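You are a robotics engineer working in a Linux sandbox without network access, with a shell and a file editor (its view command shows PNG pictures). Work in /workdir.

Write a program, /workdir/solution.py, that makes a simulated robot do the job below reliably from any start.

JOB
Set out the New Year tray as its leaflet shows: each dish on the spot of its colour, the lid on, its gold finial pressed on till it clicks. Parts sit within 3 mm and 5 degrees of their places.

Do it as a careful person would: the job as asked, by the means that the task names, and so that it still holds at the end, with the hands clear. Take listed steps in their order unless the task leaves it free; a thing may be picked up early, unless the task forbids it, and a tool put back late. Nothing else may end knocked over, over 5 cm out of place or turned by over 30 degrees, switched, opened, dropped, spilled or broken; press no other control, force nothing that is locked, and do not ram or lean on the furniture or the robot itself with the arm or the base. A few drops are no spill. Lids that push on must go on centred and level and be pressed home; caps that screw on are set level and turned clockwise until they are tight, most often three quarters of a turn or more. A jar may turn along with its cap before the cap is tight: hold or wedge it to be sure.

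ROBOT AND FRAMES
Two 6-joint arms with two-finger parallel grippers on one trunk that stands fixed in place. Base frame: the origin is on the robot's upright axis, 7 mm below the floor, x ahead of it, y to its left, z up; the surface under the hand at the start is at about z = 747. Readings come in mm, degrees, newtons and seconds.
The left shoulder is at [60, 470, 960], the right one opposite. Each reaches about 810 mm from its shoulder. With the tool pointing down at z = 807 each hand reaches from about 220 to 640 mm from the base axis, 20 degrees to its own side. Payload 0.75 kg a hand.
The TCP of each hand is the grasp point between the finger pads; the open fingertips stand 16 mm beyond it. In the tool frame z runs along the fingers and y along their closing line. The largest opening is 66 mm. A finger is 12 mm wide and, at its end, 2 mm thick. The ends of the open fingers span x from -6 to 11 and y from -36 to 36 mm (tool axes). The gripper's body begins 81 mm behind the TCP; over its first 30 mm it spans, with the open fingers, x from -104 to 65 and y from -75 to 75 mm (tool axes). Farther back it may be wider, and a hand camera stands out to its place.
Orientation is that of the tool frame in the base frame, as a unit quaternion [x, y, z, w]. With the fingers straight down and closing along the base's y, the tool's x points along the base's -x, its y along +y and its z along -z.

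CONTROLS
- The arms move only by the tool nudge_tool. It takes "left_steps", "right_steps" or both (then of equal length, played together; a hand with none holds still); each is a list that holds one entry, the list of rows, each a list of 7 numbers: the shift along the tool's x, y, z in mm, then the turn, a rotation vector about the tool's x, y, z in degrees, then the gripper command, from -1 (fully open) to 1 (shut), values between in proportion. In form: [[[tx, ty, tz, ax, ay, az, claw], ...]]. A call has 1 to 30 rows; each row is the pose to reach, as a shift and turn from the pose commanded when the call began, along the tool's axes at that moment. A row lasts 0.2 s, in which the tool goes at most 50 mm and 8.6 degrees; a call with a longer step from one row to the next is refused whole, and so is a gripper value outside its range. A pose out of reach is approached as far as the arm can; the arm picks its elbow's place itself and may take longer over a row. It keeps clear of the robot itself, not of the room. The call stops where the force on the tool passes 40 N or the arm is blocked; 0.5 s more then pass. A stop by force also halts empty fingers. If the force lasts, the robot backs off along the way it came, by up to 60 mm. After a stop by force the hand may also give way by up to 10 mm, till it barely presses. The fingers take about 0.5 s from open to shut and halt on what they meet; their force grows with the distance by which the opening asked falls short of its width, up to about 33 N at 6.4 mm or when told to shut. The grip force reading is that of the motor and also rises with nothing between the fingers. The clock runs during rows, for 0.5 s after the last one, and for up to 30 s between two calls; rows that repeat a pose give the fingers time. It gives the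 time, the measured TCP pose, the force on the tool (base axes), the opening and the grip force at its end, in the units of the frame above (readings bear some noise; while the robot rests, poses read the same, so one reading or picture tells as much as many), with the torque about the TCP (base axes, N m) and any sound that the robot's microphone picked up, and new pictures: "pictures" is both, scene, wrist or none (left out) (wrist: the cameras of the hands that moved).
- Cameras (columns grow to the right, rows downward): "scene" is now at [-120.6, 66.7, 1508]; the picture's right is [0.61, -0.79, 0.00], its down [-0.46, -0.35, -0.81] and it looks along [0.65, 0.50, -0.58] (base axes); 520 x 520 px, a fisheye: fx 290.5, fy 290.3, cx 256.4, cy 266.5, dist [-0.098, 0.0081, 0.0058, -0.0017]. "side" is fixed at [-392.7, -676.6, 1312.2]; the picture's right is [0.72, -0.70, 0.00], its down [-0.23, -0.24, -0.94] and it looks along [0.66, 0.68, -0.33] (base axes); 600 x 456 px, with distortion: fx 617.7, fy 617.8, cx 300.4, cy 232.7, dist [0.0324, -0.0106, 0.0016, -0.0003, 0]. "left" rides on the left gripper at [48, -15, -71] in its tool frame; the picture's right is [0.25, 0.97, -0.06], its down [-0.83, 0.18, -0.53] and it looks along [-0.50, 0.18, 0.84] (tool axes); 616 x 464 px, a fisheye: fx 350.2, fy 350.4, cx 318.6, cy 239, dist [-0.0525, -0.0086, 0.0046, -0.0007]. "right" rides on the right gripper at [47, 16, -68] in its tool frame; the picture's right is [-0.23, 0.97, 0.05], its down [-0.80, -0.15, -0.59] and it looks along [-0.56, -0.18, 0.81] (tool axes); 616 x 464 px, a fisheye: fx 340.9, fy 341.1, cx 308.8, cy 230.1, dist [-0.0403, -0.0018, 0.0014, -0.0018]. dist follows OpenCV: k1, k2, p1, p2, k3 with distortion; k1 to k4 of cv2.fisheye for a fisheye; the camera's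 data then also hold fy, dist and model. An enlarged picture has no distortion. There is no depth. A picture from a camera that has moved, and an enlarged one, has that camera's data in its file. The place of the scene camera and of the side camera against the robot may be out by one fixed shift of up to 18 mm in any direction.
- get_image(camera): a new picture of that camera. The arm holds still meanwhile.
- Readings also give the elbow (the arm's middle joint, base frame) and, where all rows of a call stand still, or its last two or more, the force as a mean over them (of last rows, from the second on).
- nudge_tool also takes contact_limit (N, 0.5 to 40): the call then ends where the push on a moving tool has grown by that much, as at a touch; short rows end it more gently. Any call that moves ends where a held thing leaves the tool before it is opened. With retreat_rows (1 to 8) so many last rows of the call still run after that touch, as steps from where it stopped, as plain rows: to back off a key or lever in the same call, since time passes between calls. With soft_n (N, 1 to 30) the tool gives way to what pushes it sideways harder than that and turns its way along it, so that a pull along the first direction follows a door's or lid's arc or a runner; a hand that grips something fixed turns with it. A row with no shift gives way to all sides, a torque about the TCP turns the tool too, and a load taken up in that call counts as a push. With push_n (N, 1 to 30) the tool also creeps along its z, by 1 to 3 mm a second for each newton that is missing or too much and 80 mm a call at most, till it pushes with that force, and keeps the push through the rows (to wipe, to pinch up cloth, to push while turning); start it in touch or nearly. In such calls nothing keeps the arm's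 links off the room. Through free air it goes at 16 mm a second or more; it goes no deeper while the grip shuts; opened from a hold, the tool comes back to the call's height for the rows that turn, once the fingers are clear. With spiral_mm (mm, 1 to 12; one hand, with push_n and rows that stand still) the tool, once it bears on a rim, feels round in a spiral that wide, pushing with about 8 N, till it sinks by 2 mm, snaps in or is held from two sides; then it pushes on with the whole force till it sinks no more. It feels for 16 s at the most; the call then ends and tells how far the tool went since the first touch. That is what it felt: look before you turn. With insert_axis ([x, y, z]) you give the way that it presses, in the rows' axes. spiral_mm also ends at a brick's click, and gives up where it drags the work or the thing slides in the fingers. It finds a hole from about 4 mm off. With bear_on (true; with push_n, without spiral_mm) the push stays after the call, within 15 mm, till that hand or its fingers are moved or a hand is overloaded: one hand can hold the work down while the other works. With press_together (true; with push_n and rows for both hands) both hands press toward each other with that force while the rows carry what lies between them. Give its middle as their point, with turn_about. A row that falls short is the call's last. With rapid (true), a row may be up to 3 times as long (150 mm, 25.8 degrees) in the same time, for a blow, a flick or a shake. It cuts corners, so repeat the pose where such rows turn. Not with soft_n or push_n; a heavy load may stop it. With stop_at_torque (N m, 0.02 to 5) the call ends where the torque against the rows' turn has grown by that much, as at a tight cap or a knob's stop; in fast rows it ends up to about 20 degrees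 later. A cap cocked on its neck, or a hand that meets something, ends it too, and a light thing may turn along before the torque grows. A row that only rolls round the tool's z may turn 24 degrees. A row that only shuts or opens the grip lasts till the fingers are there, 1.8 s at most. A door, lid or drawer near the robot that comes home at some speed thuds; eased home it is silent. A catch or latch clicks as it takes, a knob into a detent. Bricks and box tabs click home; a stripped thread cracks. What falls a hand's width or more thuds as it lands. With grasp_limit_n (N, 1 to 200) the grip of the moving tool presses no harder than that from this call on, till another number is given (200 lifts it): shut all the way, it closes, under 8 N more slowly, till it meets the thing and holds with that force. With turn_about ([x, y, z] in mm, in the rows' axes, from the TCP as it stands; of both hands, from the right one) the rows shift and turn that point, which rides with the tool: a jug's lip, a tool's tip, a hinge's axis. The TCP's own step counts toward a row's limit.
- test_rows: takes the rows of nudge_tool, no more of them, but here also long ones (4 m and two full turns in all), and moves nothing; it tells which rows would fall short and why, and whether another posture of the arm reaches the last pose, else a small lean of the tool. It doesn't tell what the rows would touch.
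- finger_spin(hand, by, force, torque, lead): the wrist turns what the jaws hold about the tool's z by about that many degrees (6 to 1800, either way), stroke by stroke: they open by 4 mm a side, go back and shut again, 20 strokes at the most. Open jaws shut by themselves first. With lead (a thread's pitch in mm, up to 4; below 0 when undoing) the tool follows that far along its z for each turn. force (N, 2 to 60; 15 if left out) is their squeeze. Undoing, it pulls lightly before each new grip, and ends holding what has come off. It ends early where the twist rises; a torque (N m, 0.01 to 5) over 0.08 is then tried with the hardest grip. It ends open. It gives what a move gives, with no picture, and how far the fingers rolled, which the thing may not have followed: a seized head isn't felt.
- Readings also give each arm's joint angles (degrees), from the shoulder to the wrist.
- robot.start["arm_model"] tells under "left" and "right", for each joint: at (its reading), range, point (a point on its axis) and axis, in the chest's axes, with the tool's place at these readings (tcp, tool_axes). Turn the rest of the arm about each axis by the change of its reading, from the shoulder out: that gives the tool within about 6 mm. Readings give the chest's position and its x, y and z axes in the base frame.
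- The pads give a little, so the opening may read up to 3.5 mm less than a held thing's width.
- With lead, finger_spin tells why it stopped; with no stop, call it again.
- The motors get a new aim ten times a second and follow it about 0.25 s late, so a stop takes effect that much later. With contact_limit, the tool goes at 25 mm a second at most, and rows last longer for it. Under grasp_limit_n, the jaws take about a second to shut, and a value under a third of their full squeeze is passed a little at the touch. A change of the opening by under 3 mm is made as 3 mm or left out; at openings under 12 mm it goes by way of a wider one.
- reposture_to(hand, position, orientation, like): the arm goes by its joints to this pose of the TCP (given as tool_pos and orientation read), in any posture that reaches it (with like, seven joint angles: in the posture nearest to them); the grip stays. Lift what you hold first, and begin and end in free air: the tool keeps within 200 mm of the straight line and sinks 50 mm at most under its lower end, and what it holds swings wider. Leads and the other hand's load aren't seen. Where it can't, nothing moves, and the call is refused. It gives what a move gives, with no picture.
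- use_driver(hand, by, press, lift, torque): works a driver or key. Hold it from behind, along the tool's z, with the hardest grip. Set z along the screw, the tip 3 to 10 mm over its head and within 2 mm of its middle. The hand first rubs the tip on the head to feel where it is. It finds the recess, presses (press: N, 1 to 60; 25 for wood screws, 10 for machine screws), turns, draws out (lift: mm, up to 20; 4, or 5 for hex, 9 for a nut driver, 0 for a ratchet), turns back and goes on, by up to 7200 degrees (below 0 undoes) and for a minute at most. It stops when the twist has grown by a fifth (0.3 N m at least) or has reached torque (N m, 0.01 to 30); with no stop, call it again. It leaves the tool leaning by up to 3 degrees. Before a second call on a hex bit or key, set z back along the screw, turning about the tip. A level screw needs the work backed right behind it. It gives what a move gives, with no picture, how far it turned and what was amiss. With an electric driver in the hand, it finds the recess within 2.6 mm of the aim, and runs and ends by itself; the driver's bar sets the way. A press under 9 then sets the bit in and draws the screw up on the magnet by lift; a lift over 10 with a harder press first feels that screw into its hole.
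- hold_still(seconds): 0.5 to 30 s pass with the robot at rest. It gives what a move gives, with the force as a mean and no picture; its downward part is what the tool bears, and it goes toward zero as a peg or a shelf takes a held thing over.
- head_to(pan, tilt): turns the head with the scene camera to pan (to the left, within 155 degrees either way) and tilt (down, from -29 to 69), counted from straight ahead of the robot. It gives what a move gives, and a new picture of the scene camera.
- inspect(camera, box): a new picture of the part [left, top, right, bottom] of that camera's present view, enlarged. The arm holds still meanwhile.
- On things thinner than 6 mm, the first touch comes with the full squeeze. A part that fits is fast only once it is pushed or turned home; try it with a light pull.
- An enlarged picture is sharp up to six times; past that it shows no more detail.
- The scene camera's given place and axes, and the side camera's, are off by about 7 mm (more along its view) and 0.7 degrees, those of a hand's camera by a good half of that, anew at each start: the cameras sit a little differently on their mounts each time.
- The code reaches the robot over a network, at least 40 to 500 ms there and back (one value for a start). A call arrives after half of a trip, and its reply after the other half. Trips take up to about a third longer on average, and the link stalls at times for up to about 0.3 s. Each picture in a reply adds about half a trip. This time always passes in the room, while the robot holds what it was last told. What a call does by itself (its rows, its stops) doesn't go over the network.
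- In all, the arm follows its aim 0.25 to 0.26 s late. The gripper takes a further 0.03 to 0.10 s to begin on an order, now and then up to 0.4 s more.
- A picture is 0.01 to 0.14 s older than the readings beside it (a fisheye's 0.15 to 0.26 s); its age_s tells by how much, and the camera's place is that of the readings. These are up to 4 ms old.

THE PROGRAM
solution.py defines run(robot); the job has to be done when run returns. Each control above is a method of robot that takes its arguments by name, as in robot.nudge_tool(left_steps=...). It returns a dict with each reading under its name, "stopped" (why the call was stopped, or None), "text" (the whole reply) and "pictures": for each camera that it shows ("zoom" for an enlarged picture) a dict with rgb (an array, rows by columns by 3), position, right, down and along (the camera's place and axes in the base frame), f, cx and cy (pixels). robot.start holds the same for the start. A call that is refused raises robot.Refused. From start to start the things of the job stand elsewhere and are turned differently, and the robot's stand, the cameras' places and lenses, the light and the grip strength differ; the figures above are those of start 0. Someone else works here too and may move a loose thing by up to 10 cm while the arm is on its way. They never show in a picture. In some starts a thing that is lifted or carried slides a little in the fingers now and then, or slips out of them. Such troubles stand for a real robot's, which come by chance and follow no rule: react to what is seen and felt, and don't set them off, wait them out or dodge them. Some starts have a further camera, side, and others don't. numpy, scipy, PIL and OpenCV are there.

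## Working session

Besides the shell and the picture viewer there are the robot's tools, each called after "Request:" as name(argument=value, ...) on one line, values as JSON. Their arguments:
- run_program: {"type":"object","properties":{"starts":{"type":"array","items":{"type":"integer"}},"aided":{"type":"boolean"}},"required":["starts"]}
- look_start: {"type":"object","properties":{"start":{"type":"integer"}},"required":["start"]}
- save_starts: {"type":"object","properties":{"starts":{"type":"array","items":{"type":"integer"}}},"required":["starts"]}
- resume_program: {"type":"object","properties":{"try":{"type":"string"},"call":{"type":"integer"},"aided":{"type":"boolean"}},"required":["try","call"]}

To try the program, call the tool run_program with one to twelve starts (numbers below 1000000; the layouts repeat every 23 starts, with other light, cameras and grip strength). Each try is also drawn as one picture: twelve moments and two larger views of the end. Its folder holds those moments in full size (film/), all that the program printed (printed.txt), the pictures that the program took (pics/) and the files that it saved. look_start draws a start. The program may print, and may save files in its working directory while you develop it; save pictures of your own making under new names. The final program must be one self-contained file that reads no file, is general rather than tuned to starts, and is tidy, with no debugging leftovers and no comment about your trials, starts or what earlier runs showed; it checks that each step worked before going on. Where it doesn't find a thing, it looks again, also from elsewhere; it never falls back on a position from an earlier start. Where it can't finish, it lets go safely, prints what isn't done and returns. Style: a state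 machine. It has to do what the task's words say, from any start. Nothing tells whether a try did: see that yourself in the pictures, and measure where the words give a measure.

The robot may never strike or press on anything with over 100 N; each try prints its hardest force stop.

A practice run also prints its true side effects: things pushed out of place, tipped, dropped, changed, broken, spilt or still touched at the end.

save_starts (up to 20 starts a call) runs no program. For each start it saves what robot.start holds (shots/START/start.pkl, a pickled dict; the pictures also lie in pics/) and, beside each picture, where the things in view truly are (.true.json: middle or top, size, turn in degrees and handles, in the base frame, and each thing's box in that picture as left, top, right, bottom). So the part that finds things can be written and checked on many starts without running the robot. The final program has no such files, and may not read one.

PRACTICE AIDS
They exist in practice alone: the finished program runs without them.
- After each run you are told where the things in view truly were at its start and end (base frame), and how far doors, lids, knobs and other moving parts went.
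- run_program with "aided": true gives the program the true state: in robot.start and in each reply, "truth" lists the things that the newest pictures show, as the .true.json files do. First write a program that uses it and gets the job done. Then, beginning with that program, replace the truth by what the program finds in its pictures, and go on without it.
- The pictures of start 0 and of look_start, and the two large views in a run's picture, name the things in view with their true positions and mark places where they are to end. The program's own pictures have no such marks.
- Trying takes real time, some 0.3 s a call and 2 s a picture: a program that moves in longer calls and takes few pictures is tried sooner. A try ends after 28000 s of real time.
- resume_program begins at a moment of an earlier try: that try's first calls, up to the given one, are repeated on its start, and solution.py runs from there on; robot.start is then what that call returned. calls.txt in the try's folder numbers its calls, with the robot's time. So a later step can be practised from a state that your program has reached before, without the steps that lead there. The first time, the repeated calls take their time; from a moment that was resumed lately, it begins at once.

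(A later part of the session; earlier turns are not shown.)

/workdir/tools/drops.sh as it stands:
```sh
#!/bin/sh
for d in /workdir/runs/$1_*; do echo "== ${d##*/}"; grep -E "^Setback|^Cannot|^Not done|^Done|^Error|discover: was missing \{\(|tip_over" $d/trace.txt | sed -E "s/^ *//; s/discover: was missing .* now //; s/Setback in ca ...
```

View /workdir/runs/057_start4034/film.png

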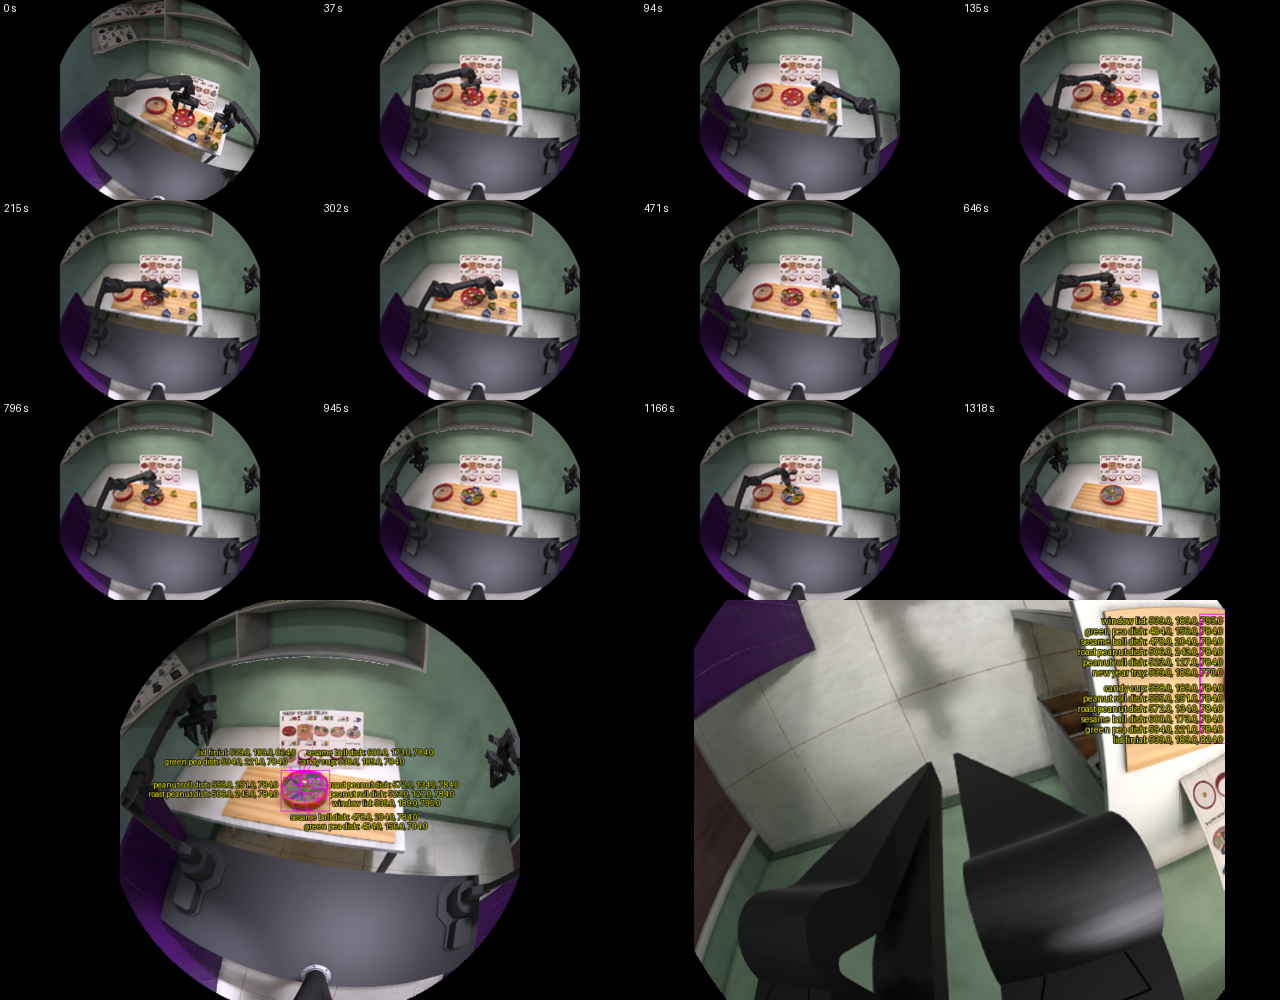

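```bash
cd /workdir && cat src/a_base.py src/e_table.py
```

```text
"""Set out the New Year tray: the cup, the eight dishes, the lid and its finial.

The head camera surveys the board; the hand cameras guide each grip and each placing by
fitting the outlines of the parts. The job itself is a state machine (class Job, at the end).
Lengths are in mm, angles in degrees, and a pose is a 4 x 4 matrix.
"""
from collections import Counter, namedtuple
from contextlib import suppress
from copy import copy
from dataclasses import dataclass, field, replace
from functools import cached_property
from itertools import product

import cv2
import numpy as np
from numpy.linalg import inv, norm, solve
from scipy.ndimage import map_coordinates
from scipy.optimize import linear_sum_assignment
from scipy.spatial import ConvexHull, QhullError
from scipy.spatial.transform import Rotation


class Setback(Exception):
    """A step did not work out; the job looks again and goes on from what it sees."""


class Impasse(Exception):
    """The job cannot be finished."""


# ---------------------------------------------------------------- geometry

UP = np.array([0.0, 0.0, 1.0])


def turn(vectors):
    """Rotation matrices of rotation vectors."""
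    vectors = np.radians(np.asarray(vectors, float))
    if vectors.ndim == 1:
        return cv2.Rodrigues(vectors)[0]
    return Rotation.from_rotvec(vectors).as_matrix()


def turn_vector(matrix):
    return Rotation.from_matrix(matrix[:3, :3]).as_rotvec(degrees=True)


def pose(position=(0, 0, 0), rotation=np.eye(3)):
    count = np.broadcast_shapes(np.shape(position)[:-1], np.shape(rotation)[:-2])
    result = np.zeros(count + (4, 4))
    result[..., :3, :3], result[..., :3, 3], result[..., 3, 3] = rotation, position, 1
    return result


def upright(position, yaw=0.0):
    return pose(position, turn(np.multiply.outer(yaw, UP)))


def raised(frame, height):
    return pose(height * UP) @ frame


def nudged(frame, six):
    """The frame shifted, and turned about its own origin, along the outer axes."""
    six = np.asarray(six, float)
    return pose(frame[..., :3, 3] + six[..., :3], turn(six[..., 3:]) @ frame[..., :3, :3])


def difference(frame, origin):
    """The six numbers by which origin has to be nudged to become frame."""
    return np.r_[frame[:3, 3] - origin[:3, 3], turn_vector(frame[:3, :3] @ origin[:3, :3].T)]


def leverage(origin, frame):
    """Matrix that turns a nudge of origin into that of a frame that rides with it."""
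    result = np.eye(6)
    result[:3, 3:] = np.radians(np.cross(np.eye(3), frame[:3, 3] - origin[:3, 3])).T
    return result


def moved(frame, points):
    return np.asarray(points, float) @ frame[:3, :3].T + frame[:3, 3]


def yaw_of(frame):
    return np.degrees(np.arctan2(frame[1, 0] - frame[0, 1], frame[0, 0] + frame[1, 1]))


def tilt_of(frame):
    return np.degrees(np.arccos(np.clip(frame[2, 2], -1, 1)))


def levelled(frame):
    return upright(frame[:3, 3], yaw_of(frame))


def apart(frame, other):
    """Level distance between two frames."""
    return norm(frame[..., :2, 3] - other[..., :2, 3], axis=-1)


def unit(vectors):
    return vectors / (norm(vectors, axis=-1, keepdims=True) + 1e-12)


def bearing(angle):
    """Level unit vectors for angles about the vertical."""
    angle = np.radians(angle)
    return np.stack([np.cos(angle), np.sin(angle), np.zeros_like(angle)], -1)


def heading(vector):
    return np.degrees(np.arctan2(vector[1], vector[0]))


def grid(*axes):
    return np.stack(np.meshgrid(*axes, indexing="ij"), -1).reshape(-1, len(axes)).astype(float)


def spread(level, height, tilt, yaw):
    """Covariance of a pose from its standard deviations."""
    return np.diag(np.maximum([level, level, height, tilt, tilt, yaw], 1e-2) ** 2.0)




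# ---------------------------------------------------------------- the things on the table

WORK_ZONE = (200, 800), (-300, 810)
TABLE_HEIGHT = 752.0
ON_ITS_SIDE = 70.0
COLOURS = {"green": (0.26, 0.51, 0.23), "white": (0.36, 0.33, 0.31),
           "blue": (0.18, 0.30, 0.52), "yellow": (0.54, 0.40, 0.06)}
WALLS = {"dish": np.vstack([loop_edges(inset(DISH_CORNERS, depth) + z * UP)[:, :3]
                            for depth, z in ((WALL, 24), (WALL, 27), (WALL, 30), (0, 30))]),
         "cup": np.vstack([circle(CUP_RADIUS - depth) + z * UP
                           for depth, z in ((CUP_WALL, 22), (CUP_WALL, 26), (CUP_WALL, 30), (0, 30))])}
WANTED = Counter({("lid", ""): 1, ("cup", ""): 1, **{("dish", colour): 2 for colour in COLOURS}, ("finial", ""): 1})


def hues_of(samples):
    return samples / (samples.sum(1, keepdims=True) + 1e-6)


def colour_misfits(samples):
    """Within what distance of each of the named colours most of the samples lie."""
    return np.quantile(norm(hues_of(samples)[:, None] - np.array(list(COLOURS.values())), axis=2), 0.65, axis=0)


def shared_out(misfits, times):
    """Names for patches of colour, each name used so many times."""
    return [list(COLOURS)[k // times] for k in linear_sum_assignment(np.repeat(misfits, times, 1))[1]]


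def colour_of(view, part, others):
    """The colour of a dish's walls. The other parts have none to tell them apart, but the cup has to be golden."""
    if part.kind not in WALLS:
        return ""
    walls = part.outer(WALLS[part.kind])
    walls = walls[view.shows(walls)]
    for other in (part, *others):
        walls = walls[~other.hides(walls, view.camera[:3, 3])]
    if len(walls) < 10:
        return "unseen"
    if part.kind == "cup":
        red, green, blue = hues_of(view.colours(walls)).T
        return "" if np.median(np.minimum(red, green) - blue) > 0.13 else "other"
    misfits = colour_misfits(view.colours(walls))
    return list(COLOURS)[misfits.argmin()] if misfits.min() < 0.2 else "other"


def right_way_round(view, part):
    """The pose of a part that may lie on its side.

    Its outline hardly tells foot from mouth, but only the foot is plain, and the cup's inside is darker than its rim.
    """
    facing = unit(part.inner(view.camera[:3, 3]) - DISH_HEIGHT / 2 * UP)[2]
    near_end = DISH_HEIGHT * (facing > 0) * UP
    face = part.outer(np.pad(disc(17), ((0, 0), (0, 1))) + near_end)
    face = face[view.shows(face)]
    if part.kind not in WALLS or tilt_of(part.frame) < ON_ITS_SIDE or abs(facing) < 0.25 or len(face) < 30:
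        return part.frame
    colours = view.colours(face)
    usual = np.median(colours, 0)
    plain = np.quantile(norm(colours - usual, axis=1), 0.8) < 0.18 * norm(usual)
    if part.kind == "cup":
        rim = view.colours(part.outer(circle(CUP_RADIUS - CUP_WALL / 2) + near_end))
        plain &= np.median(norm(rim, axis=1)) < 1.4 * norm(usual)
    return part.frame @ pose(part.height * UP, turn([180, 0, 0])) if plain == (facing > 0) else part.frame


def disc(radius, across=11):
    points = grid(*[np.linspace(-radius, radius, across)] * 2)
    return points[norm(points, axis=1) <= radius]


def zone_places(height, spacing):
    return grid(*[np.arange(low, high, spacing) for low, high in WORK_ZONE], [height])


def find_tray(view):
    """The empty tray, its scale chosen so that it stands at about the height of the table."""
    eye, found = view.camera[:3, 3], []
    for scale in (0.9, 0.95, 1.0, 1.05, 1.1):
        tray = Part("tray", np.eye(4), scale)
        for frame in view.search(tray, zone_places(TABLE_HEIGHT, 6), 1):
            ray = np.r_[unit(frame[:3, 3] - eye), 0, 0, 0]
            found.append((view.fit([tray.at(frame)], spread(3, 3, 1, 3) + 30 ** 2 * np.outer(ray, ray)), tray))
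    fit, tray = max(found, key=lambda pair: pair[0].match)
    if fit.match < 0.55:
        return None
    ratio = (TABLE_HEIGHT - eye[2]) / (fit.frame[2, 3] - eye[2])
    return replace(tray, frame=pose(eye + ratio * (fit.frame[:3, 3] - eye), fit.frame[:3, :3]), scale=ratio * tray.scale)


class Table:
    """The tray, the board, the leaflet and the loose parts, as they were last seen."""

    def __init__(self, view, tray):
        self.tray, self.scale, self.level = tray, tray.scale, tray.frame[2, 3]
        self.parts, self.lost = [], {}
        patch = np.pad(disc(0.6 * SPOT_RADIUS), ((0, 0), (0, 1))) + TRAY_FLOOR * UP
        self.spots = shared_out([colour_misfits(view.colours(tray.outer(patch + SPOT_CIRCLE * bearing(45 * k))))
                                 for k in range(8)], 2)
        self.board = self.leaflet = self.order = None

    def find_fixture(self, view, kind, offsets, doubt):
        """The board or the leaflet, at about one of these offsets from the tray."""
        model = Part(kind, np.eye(4), 1.0)
        fits = [view.fit([model.at(frame)], doubt) for frame in view.search(model, self.tray.frame[:3, 3] + offsets, 4)]
        fit = max(fits, key=lambda fit: fit.match, default=None)
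        return model.at(fit.frame) if fit and fit.match > 0.35 else None

    def find_board(self, view):
        offsets = grid(np.arange(-120, 120, 5), np.arange(-270, 270, 5), [-BOARD_THICKNESS])
        self.board = self.find_fixture(view, "board", offsets, spread(8, 6, 0.6, 1.5))

    def read_leaflet(self, view):
        """Find the leaflet behind the tray, and read the order of the dishes from its steps 3 to 6."""
        offsets = grid(np.arange(110, 330, 6), np.arange(-200, 200, 6), [-5])
        self.leaflet = self.find_fixture(view, "leaflet", offsets, spread(10, 6, 1.5, 2))
        if self.leaflet:
            page, patch, misfits = self.leaflet.frame @ PAGE, np.pad(disc(8), ((0, 0), (1, 0))), []
            paper = np.median(view.colours(moved(page, patch + [0, -100, PAGE_ROWS[0] + 15])), 0)
            for step in range(2, 6):
                icon = patch + [0, PAGE_COLUMNS[step % 5 + 1] + 14, PAGE_ROWS[step // 5] - 13]
                misfits.append(colour_misfits(view.colours(moved(page, icon)) / paper))
            dishes = [("dish", colour) for colour in shared_out(np.square(misfits), 1)]
            self.order = [("cup", ""), *dishes, ("lid", ""), ("finial", "")]

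    def having(self, kind, colour=""):
        return [part for part in self.parts if (part.kind, part.colour) == (kind, colour)]

    def besides(self, *parts):
        return [other for other in (self.tray, *self.parts) if other not in parts]

    def obstacles(self, part):
        return [*filter(None, (self.board, self.leaflet)), *self.besides(part)]

    def missing(self):
        return WANTED - Counter((part.kind, part.colour) for part in self.parts)

    def lose(self, part):
        """Take note that a part is no longer where it was. That sighting may have been false, so earlier ones are kept too."""
        self.parts.remove(part)
        earlier = [old for old in self.lost.get((part.kind, part.colour), []) if apart(old.frame, part.frame) > 40]
        self.lost[part.kind, part.colour] = [part, *earlier[:2]]

    def places(self, part):
        """The poses in which a part would be in its place."""
        floor = raised(self.tray.frame, TRAY_FLOOR * self.scale)
        if part.kind == "dish":
            return [floor @ upright(SLOT_CIRCLE * self.scale * bearing(45 * k), 45 * k)
                    for k, colour in enumerate(self.spots) if colour == part.colour]
        if part.kind == "finial":
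            return [raised(lid.frame, FLANGE_TOP * self.scale) for lid in self.having("lid") if self.in_place(lid)]
        return [floor]

    def sits_at(self, part, place):
        offset = inv(place) @ part.frame
        return (norm(offset[:2, 3]) < 4 and abs(offset[2, 3]) < 2.5 and tilt_of(offset) < 4
                and (part.kind != "dish" or abs(yaw_of(offset)) < 6))

    def in_place(self, part):
        return any(self.sits_at(part, place) for place in self.places(part))

    def free_places(self, part):
        return [place for place in self.places(part)
                if not any(self.sits_at(twin, place) for twin in self.having(part.kind, part.colour) if twin is not part)]

    def tray_group(self, *without):
        return [self.tray] + [part for part in self.parts if part not in without and self.in_place(part)]

    def open_steps(self):
        return [step for step in self.order or WANTED if sum(map(self.in_place, self.having(*step))) < WANTED[step]]

    def ground(self, points, supports):
        """The height of what is under the points."""
        ground = self.level + TRAY_FLOOR * self.scale * (self.tray.beside(points) < 8)
        if self.board:
            ground -= BOARD_THICKNESS * (self.board.beside(points) > 0)
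        for other in supports:
            if tilt_of(other.frame) < 4 and other is not self.tray:
                top = other.frame[2, 3] + other.scale * other.shape.columns[0].top
                ground = np.maximum(ground, top * (other.beside(points) < -5))
        return ground

    def supports(self, part, others):
        """The sets of things on which a part may rest. If another part is missing, that may be hidden under it."""
        below = [other for other in others if other.frame[2, 3] < part.frame[2, 3] + 10]
        vanished = [old for step in self.missing() for old in self.lost.get(step, []) if old.frame[2, 3] < self.level + 15]
        return [below] + [[*below, old] for old in vanished if len(others) < sum(WANTED.values())]

    def rested(self, view, part, others, flat):
        """A camera tells distance poorly, so slide the part along the line of sight till it rests on something.

        Standing flat, it needs support under much of its foot's edge or under its middle; tilted, under any
        point. On the tray it may rest at many heights, so from afar its distance stays in doubt there.
        """
        if flat:
            part = part.at(levelled(part.frame))
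        ray = part.frame[:3, 3] - view.camera[:3, 3]
        shifts = np.linspace(-0.08, 0.08, 321)[:, None] * ray
        points = part.hull() + shifts[:, None]
        heights = np.vstack([points[..., 2] - self.ground(points, supports) for supports in self.supports(part, others)])
        under_middle = heights[:, -1] - part.height if flat and part.kind != "lid" else np.inf
        gaps, lowest = np.minimum(np.quantile(heights, (0.17, 0.05) if flat else (0, 0), axis=1), under_middle)
        shifts = np.resize(shifts, (len(heights), 3))
        misfits = (gaps ** 2 + lowest ** 2) / 0.5 + (norm(shifts, axis=1) / 40) ** 2
        best, weights = misfits.argmin(), np.exp(misfits.min() - misfits)
        rivals = np.pad(shifts - shifts[best], ((0, 0), (0, 3)))
        doubt = (spread(2, 0.2, 0, 1.5) if flat else spread(5, 4, 3, 3)) + rivals.T * weights @ rivals / weights.sum()
        if norm(ray) > 500 and self.tray.beside(part.hull() + shifts[best]).min() < -5:
            doubt = doubt + spread(1, 1, 2, 1) + np.pad(np.outer(ray, ray), (0, 3)) / 40 ** 2
        return replace(part, frame=pose(shifts[best] - gaps[best] * UP) @ part.frame, doubt=doubt)

    def measure(self, view, part, doubt, tries=120):
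        """Fit a part near its pose; it counts as standing flat unless a free pose fits clearly better."""
        others = self.besides(part)
        free = view.fit([part], doubt, others, tries)
        flat = view.fit([self.rested(view, part.at(free.frame), others, True)], spread(2, 0.5, 0.4, 2), others, 20)
        standing = self.rested(view, part.at(flat.frame), others, True)
        level = abs(flat.frame[2, 3] - standing.frame[2, 3]) + part.radius * np.radians(tilt_of(flat.frame)) < 3.5
        if level and flat.match > (0.85 if tilt_of(free.frame) < 5 else 0.95) * free.match:
            return flat, standing
        if norm(free.frame[:3, 3] - view.camera[:3, 3]) < 300:
            return free, replace(part, frame=free.frame, doubt=spread(2, 2, 1.5, 1.5))
        return free, self.rested(view, part.at(free.frame), others, False)

    def confirm(self, view):
        """Follow the tray and the known parts; forget those that are no longer where they were."""
        group = self.tray_group()
        for doubt, tries in ((spread(3, 1, 0.3, 2), 120), (spread(40, 1, 0.3, 6), 3000)):
            fit = view.fit(group, doubt, self.besides(*group), tries)
            if fit.match > 0.5:
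                break
        else:
            return False
        shift(group, upright([*fit.frame[:2, 3], self.level], yaw_of(fit.frame)))
        view.camera = self.tray.frame @ inv(fit.frame) @ view.camera
        covered = self.covered()
        for part in [part for part in self.parts if not (covered and part in group and part.kind in ("cup", "dish"))]:
            fit, seen = self.measure(view, part, part.doubt + spread(2, 1, 3, 2), 40)
            drift = view.drift(part, fit.frame)
            if fit.match < 0.55 or colour_of(view, part.at(fit.frame), self.besides(part)) != part.colour:
                self.lose(part)
            elif drift > 7 or (part in group and drift > 3 and not self.in_place(seen)):
                part.frame, part.doubt = seen.frame, seen.doubt
            elif part not in group:
                part.doubt = part.doubt + spread(drift / 3, 0, 0, drift / 3)
        return True

    def covered(self):
        """Whether the lid or a fallen part may hide what is in the tray."""
        above = [part for part in self.parts if part.kind == "lid" or not self.in_place(part)]
        return bool(self.missing().keys() & self.lost) or any(self.tray.beside(part.hull()).min() < -5 for part in above)

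    def discover(self, view):
        """Look for the missing parts: upright anywhere, then lying any way where they were lost, then tilted anywhere."""
        self.find_standing(view, [0], 0.74)
        for step in self.missing():
            if step in self.lost:
                self.find_fallen(view, self.lost[step])
        self.find_standing(view, [0, 16], 0.6)

    def find_standing(self, view, leans, least):
        view = view.without([self.leaflet, *self.besides()])
        for kind in ("lid", "cup", "dish", "finial"):
            model, count = Part(kind, np.eye(4), self.scale), [step[0] for step in self.missing().elements()].count(kind)
            found = [self.measure(view, model.at(frame), spread(3, 1, 1, 4) + lean * spread(1.5, 2, 2, 2), 30 + 20 * lean)
                     for lean in leans if count for frame in view.search(model, zone_places(self.level, 5), 2 * count + 3, lean)]
            for fit, part in sorted(found, key=lambda pair: -pair[0].match):
                part.colour = colour_of(view, part, self.besides())
                fresh = view.shows(moved(part.frame, view.outline([part])[:, :3])).mean() > 0.5
                if fit.match > least and fresh and tilt_of(part.frame) < 35 and self.missing()[kind, part.colour]:
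                    self.parts.append(part)
                    view.strike(part)

    def find_fallen(self, view, sightings):
        lost, around = sightings[0], np.pad(disc(95, 39), ((0, 0), (0, 1)))
        others, twins = self.besides(), self.having(lost.kind, lost.colour)

        def evidence(part, hiding=()):
            known = any(norm(view.pixels(part.middle) - view.pixels(twin.middle)) < 25 for twin in twins)
            return 0 if known or colour_of(view, part, hiding) != lost.colour else view.evidence(part, hiding)

        frames = [frame for part in sightings for frame in view.search_fallen(part, around + [*part.frame[:2, 3], self.level + 35])]
        found = [self.measure(view, self.rested(view, lost.at(frame), others, False), spread(3, 5, 3, 3), 60)[1]
                 for frame in likeliest(frames, [evidence(lost.at(frame)) for frame in frames], 6)]
        best = max(found, key=lambda part: evidence(part, others), default=None)
        if best and evidence(best, others) > (0.66 if lost.kind == "finial" else 0.58):
            self.parts.append(best.at(right_way_round(view, best)))

    def free_spots(self, part):
        """Places on the board where the part could be put down, however it is turned."""
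        spots = zone_places(self.level, 10)
        spots = spots[self.board.beside(spots) < -0.8 * part.radius] if self.board else spots[:0]
        room = np.min([other.beside(spots) for other in (self.leaflet, *self.besides(part))], 0) - part.radius
        return spots[room > 4], room[room > 4]


def shift(group, frame):
    """Give the first part of a group a new pose; the rest ride along."""
    change = frame @ inv(group[0].frame)
    for part in group:
        part.frame = change @ part.frame
```

```bash
cd /workdir && grep -nE '#|"""' src/b_shapes.py src/c_vision.py src/d_arm.py src/f_eyes.py src/g_plan.py | cut -d: -f3- | sed 's/^ *//' ; grep -niE 'start[s ]|trial|earlier|debug|todo|practi[cs]e' solution.py | grep -E '#|"""'; grep -n 'print(' solution.py
```

```text
# ---------------------------------------------------------------- shapes
# Proportions of the set, for a tray 216 mm across. Its true scale is measured at each start.
# Edges are rows of a point and the edge's direction there. A block is a convex body that hides
# what lies behind its opaque faces; a column is an upright prism that the hand has to avoid.
"""Which points the block hides from the eye; all are given in the block's frame."""
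"""What a kind of part looks like and the room that it takes up."""
"""The creases and, for a round part, its silhouette as seen from the eye."""
"""Corners of the convex pieces of both fingers, in the tool frame."""
"""Points on the outside of the fingers and of the gripper's body, in the tool frame."""
"""The outline of the fingertips, against which a hand camera's place is checked."""
"""A thing of the job, and where it is believed to be."""
"""Points round the foot and the top, and last the middle of the top."""
"""How far any point of the part is from where it would be in the other pose."""
"""Level distance of points from the part; below zero over it."""
"""Distance of points from the part; below zero inside it."""
# ---------------------------------------------------------------- vision
# match is the share of the visible outline that lies on edges of the picture.
"""Where points, given in the camera's axes, appear in its picture."""
"""The colours that the pictures show in these directions, and whether they show them at all."""
"""The squares and the product of a picture's gradients across and down, summed over its colours."""
"""The pixels on a picture's longer edges, the exact places of the edges there, and the angles of their normals."""
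"""Pictures from one place, joined into a picture without distortion, and its edges."""
"""low and high bound the view, as slopes to the right and down."""
"""Leave out what a convex body covers."""
"""Leave out the edges that a part accounts for."""
"""A copy of the view, with the edges left out that these parts account for."""
"""How far another pose of a part lies from its own, across the line of sight."""
"""Edge points, and for each direction and pixel the number of the nearest one."""
"""Lay an outline over the picture in many poses, given in the camera's axes."""
"""How well each point of the outline lies on an edge in each pose, and whether it is seen."""
"""Draw poses toward the nearest edges, against a spring that holds them to their anchors."""
"""The visible edges of parts, in the frame of the first, if that were at the given pose."""
"""The outline with only one of the points that fall together in the picture."""
"""Find the pose of the first part, with the rest riding on it, near where it is believed to be."""
"""Fit within ever wider doubts till the match is enough. A pose farther off has to fit clearly better."""
"""Rough poses of a part that stands at about one of the places, the likeliest first."""
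"""Rough poses of a part that lies, however it is turned, with its middle at about one of these points."""
"""How much speaks for a part's pose, from 0 to 1, whichever way it is turned."""
"""Rough poses, given in the camera's axes, drawn onto the nearest edges."""
"""The poses with the best scores, no two of them in the same place."""
"""One view made of enlarged pictures."""
"""A round part shows no turn about its axis, so it keeps the one that it had."""
"""Random nudges with this covariance."""
# ---------------------------------------------------------------- arms
"""Kinematics of an arm. Joints: azimuth, shoulder, elbow bend, roll, wrist bend, spin."""
"""Shift and turn of the tool for one degree of each joint."""
"""Elbow-up postures for tool poses; the arm is stretched where they are too far."""
"""Room left to the nearest joint limit; a degree of the shoulder counts most."""
"""Rough gravity torque on each joint, with 1 for the shoulder of a stretched arm."""
"""Learns how far the tool truly lies from its reading, as a Gaussian process over postures."""
"""Effect on the tool of joint offsets, sag and a misplaced base, one column for each."""
"""Take in an error that was seen with so much doubt."""
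"""One arm: keeps track of its commanded pose and makes up for the friction of its joints."""
# Degrees that each joint gives under one newton metre.
# First guess at how far the command leads each joint while that turns back and forward.
"""Where the tool truly is, as far as that is known."""
"""The joint readings at which the tool truly has this pose."""
"""Send commanded poses as rows."""
"""Give the arm, in free air, a commanded pose that is known again."""
"""The shoulder's friction grows with its load."""
"""Move through postures, one for each row, leading each joint by what it will trail."""
"""Go mainly by the tool's position, which the robot aims for more exactly than its orientation."""
"""One posture for each row on the way through the given ones, with a gentle start and end."""
"""Postures on the straight line between two true tool poses."""
"""Take the empty hand to a pose; it swings over with the TCP no lower than the floor."""
"""Hold the hand high, out of the head camera's way."""
"""Go to a pose, and try again until points that ride on the tool are in place.
"""
"""Press straight down harder by about this much."""
"""The commanded pose in which the arm stays where it is and presses on nothing."""
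# ---------------------------------------------------------------- cameras
"""The head camera. Its place is corrected once the hand has measured the tray."""
"""Enlarged pictures of regions, each given by points, as one view."""
"""An arm with its camera, whose mounting is measured against the fingertips that it sees."""
"""A look from high above a spot on the table, or as near to it as is easy to reach."""
"""Find a group of parts, and share what is amiss out between their pose and the tool's.
"""
"""The tool's pose in the frame of the part that it holds, as the camera sees it."""
"""Look at the tray from near and far, which tells its true size and how the arm deviates."""
"""How the arm deviated at each look, if the tray stood there and were so much larger."""
# ---------------------------------------------------------------- planning
# How a kind of part is taken: the width between the fingers, how deep they reach and how far the hand
# leans (each with its cost), how far each finger opens to let go, how many light pushes may help it
# down, and the force with which it may be pressed home.
# The front and top of the plate that carries the arms, and the corners of the wrist that may meet it.
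# grip is the tool's pose in the part's frame; place is where the part is to stand, unless it is only tipped over.
"""Points where the fingers can close, each with the direction along their width and a cost."""
"""The ways to take a part, and what each costs."""
"""How near the finger in a dish comes to the walls other than the one that it grips."""
"""How near the hand comes to other things in each of its poses, up to an ample distance."""
"""How awkward tool poses are for the arm, and the wrist's spin in each."""
"""The handiest pose of the tool, in a round part's frame, with the fingers on either side of its middle."""
"""Finds the easiest way to bring one part to its place, if need be by way of a free spot."""
"""whim varies the costs, so that a way that has failed is not chosen again and again."""
"""Costs and wrist spins, by pose and grip, of taking or leaving the part in these poses."""
"""A camera that looks straight into the cup can hardly tell its tilt."""
"""The best move for each pair of a start and a goal, by start and goal."""
"""Poses on free spots of the board, within both arms' reach if possible, and what the lack of room costs at each."""
"""The first of two moves, with the cost of both."""
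"""A move that only takes the part from where it is, and keeps it away from a pose."""
"""A move that starts in front of the top of the rim of a part that lies on its side."""
"""The handiest free spot for the part that the hand holds; None if there is none."""
"""The best move toward getting one of the parts placed; None if there is none."""
"""Poses of a held, level part on its way to the goal, bowed toward the shoulder where reach calls for it."""
961:        """One posture for each row on the way through the given ones, with a gentle start and end."""
1166:        """Take note that a part is no longer where it was. That sighting may have been false, so earlier ones are kept too."""
1606:        """The best move for each pair of a start and a goal, by start and goal."""
1653:        """A move that starts in front of the top of the rim of a part that lies on its side."""
1741:                print(f"Setback in {state.__name__}: {trouble}")
1745:                print(f"Cannot go on: {trouble}")
2025:                print(f"While drawing back: {trouble}")
2028:            print("Not done:", ", ".join(undone) or "the finial has not clicked")
2030:            print("Done: the dishes are on their spots, the lid is on and the finial has clicked.")
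```

```bash
cd /workdir && md5sum solution.py exp/solution_final4.py runs/05[67]_*/solution.py | cut -c1-32 | sort | uniq -c && ls -d runs/* | tail -2 && grep -cE 'truth|pickle|imwrite|open\(|INJECTED' solution.py; echo "--- printed"; cat runs/05[67]_*/printed.txt | sed -E 's/the \w+ arm stopped.*held thing left.*/SLIP/; s/the (\w+ )?(dish|cup) has been moved/MOVED/; s/Setback in \w+: //' | sort | uniq -c; grep -l "held thing left" runs/05[67]_*/printed.txt
```

```text
     26 3eb3fd7df3a8d1ae8f1a0dda77bdb527
runs/057_start4036
runs/057_start4037
0
--- printed
     24 Done: the dishes are on their spots, the lid is on and the finial has clicked.
      6 MOVED
      4 SLIP
      1 the fingers do not get down on the yellow dish
runs/056_start4020/printed.txt
runs/057_start4030/printed.txt
runs/057_start4033/printed.txt
runs/057_start4034/printed.txt
```

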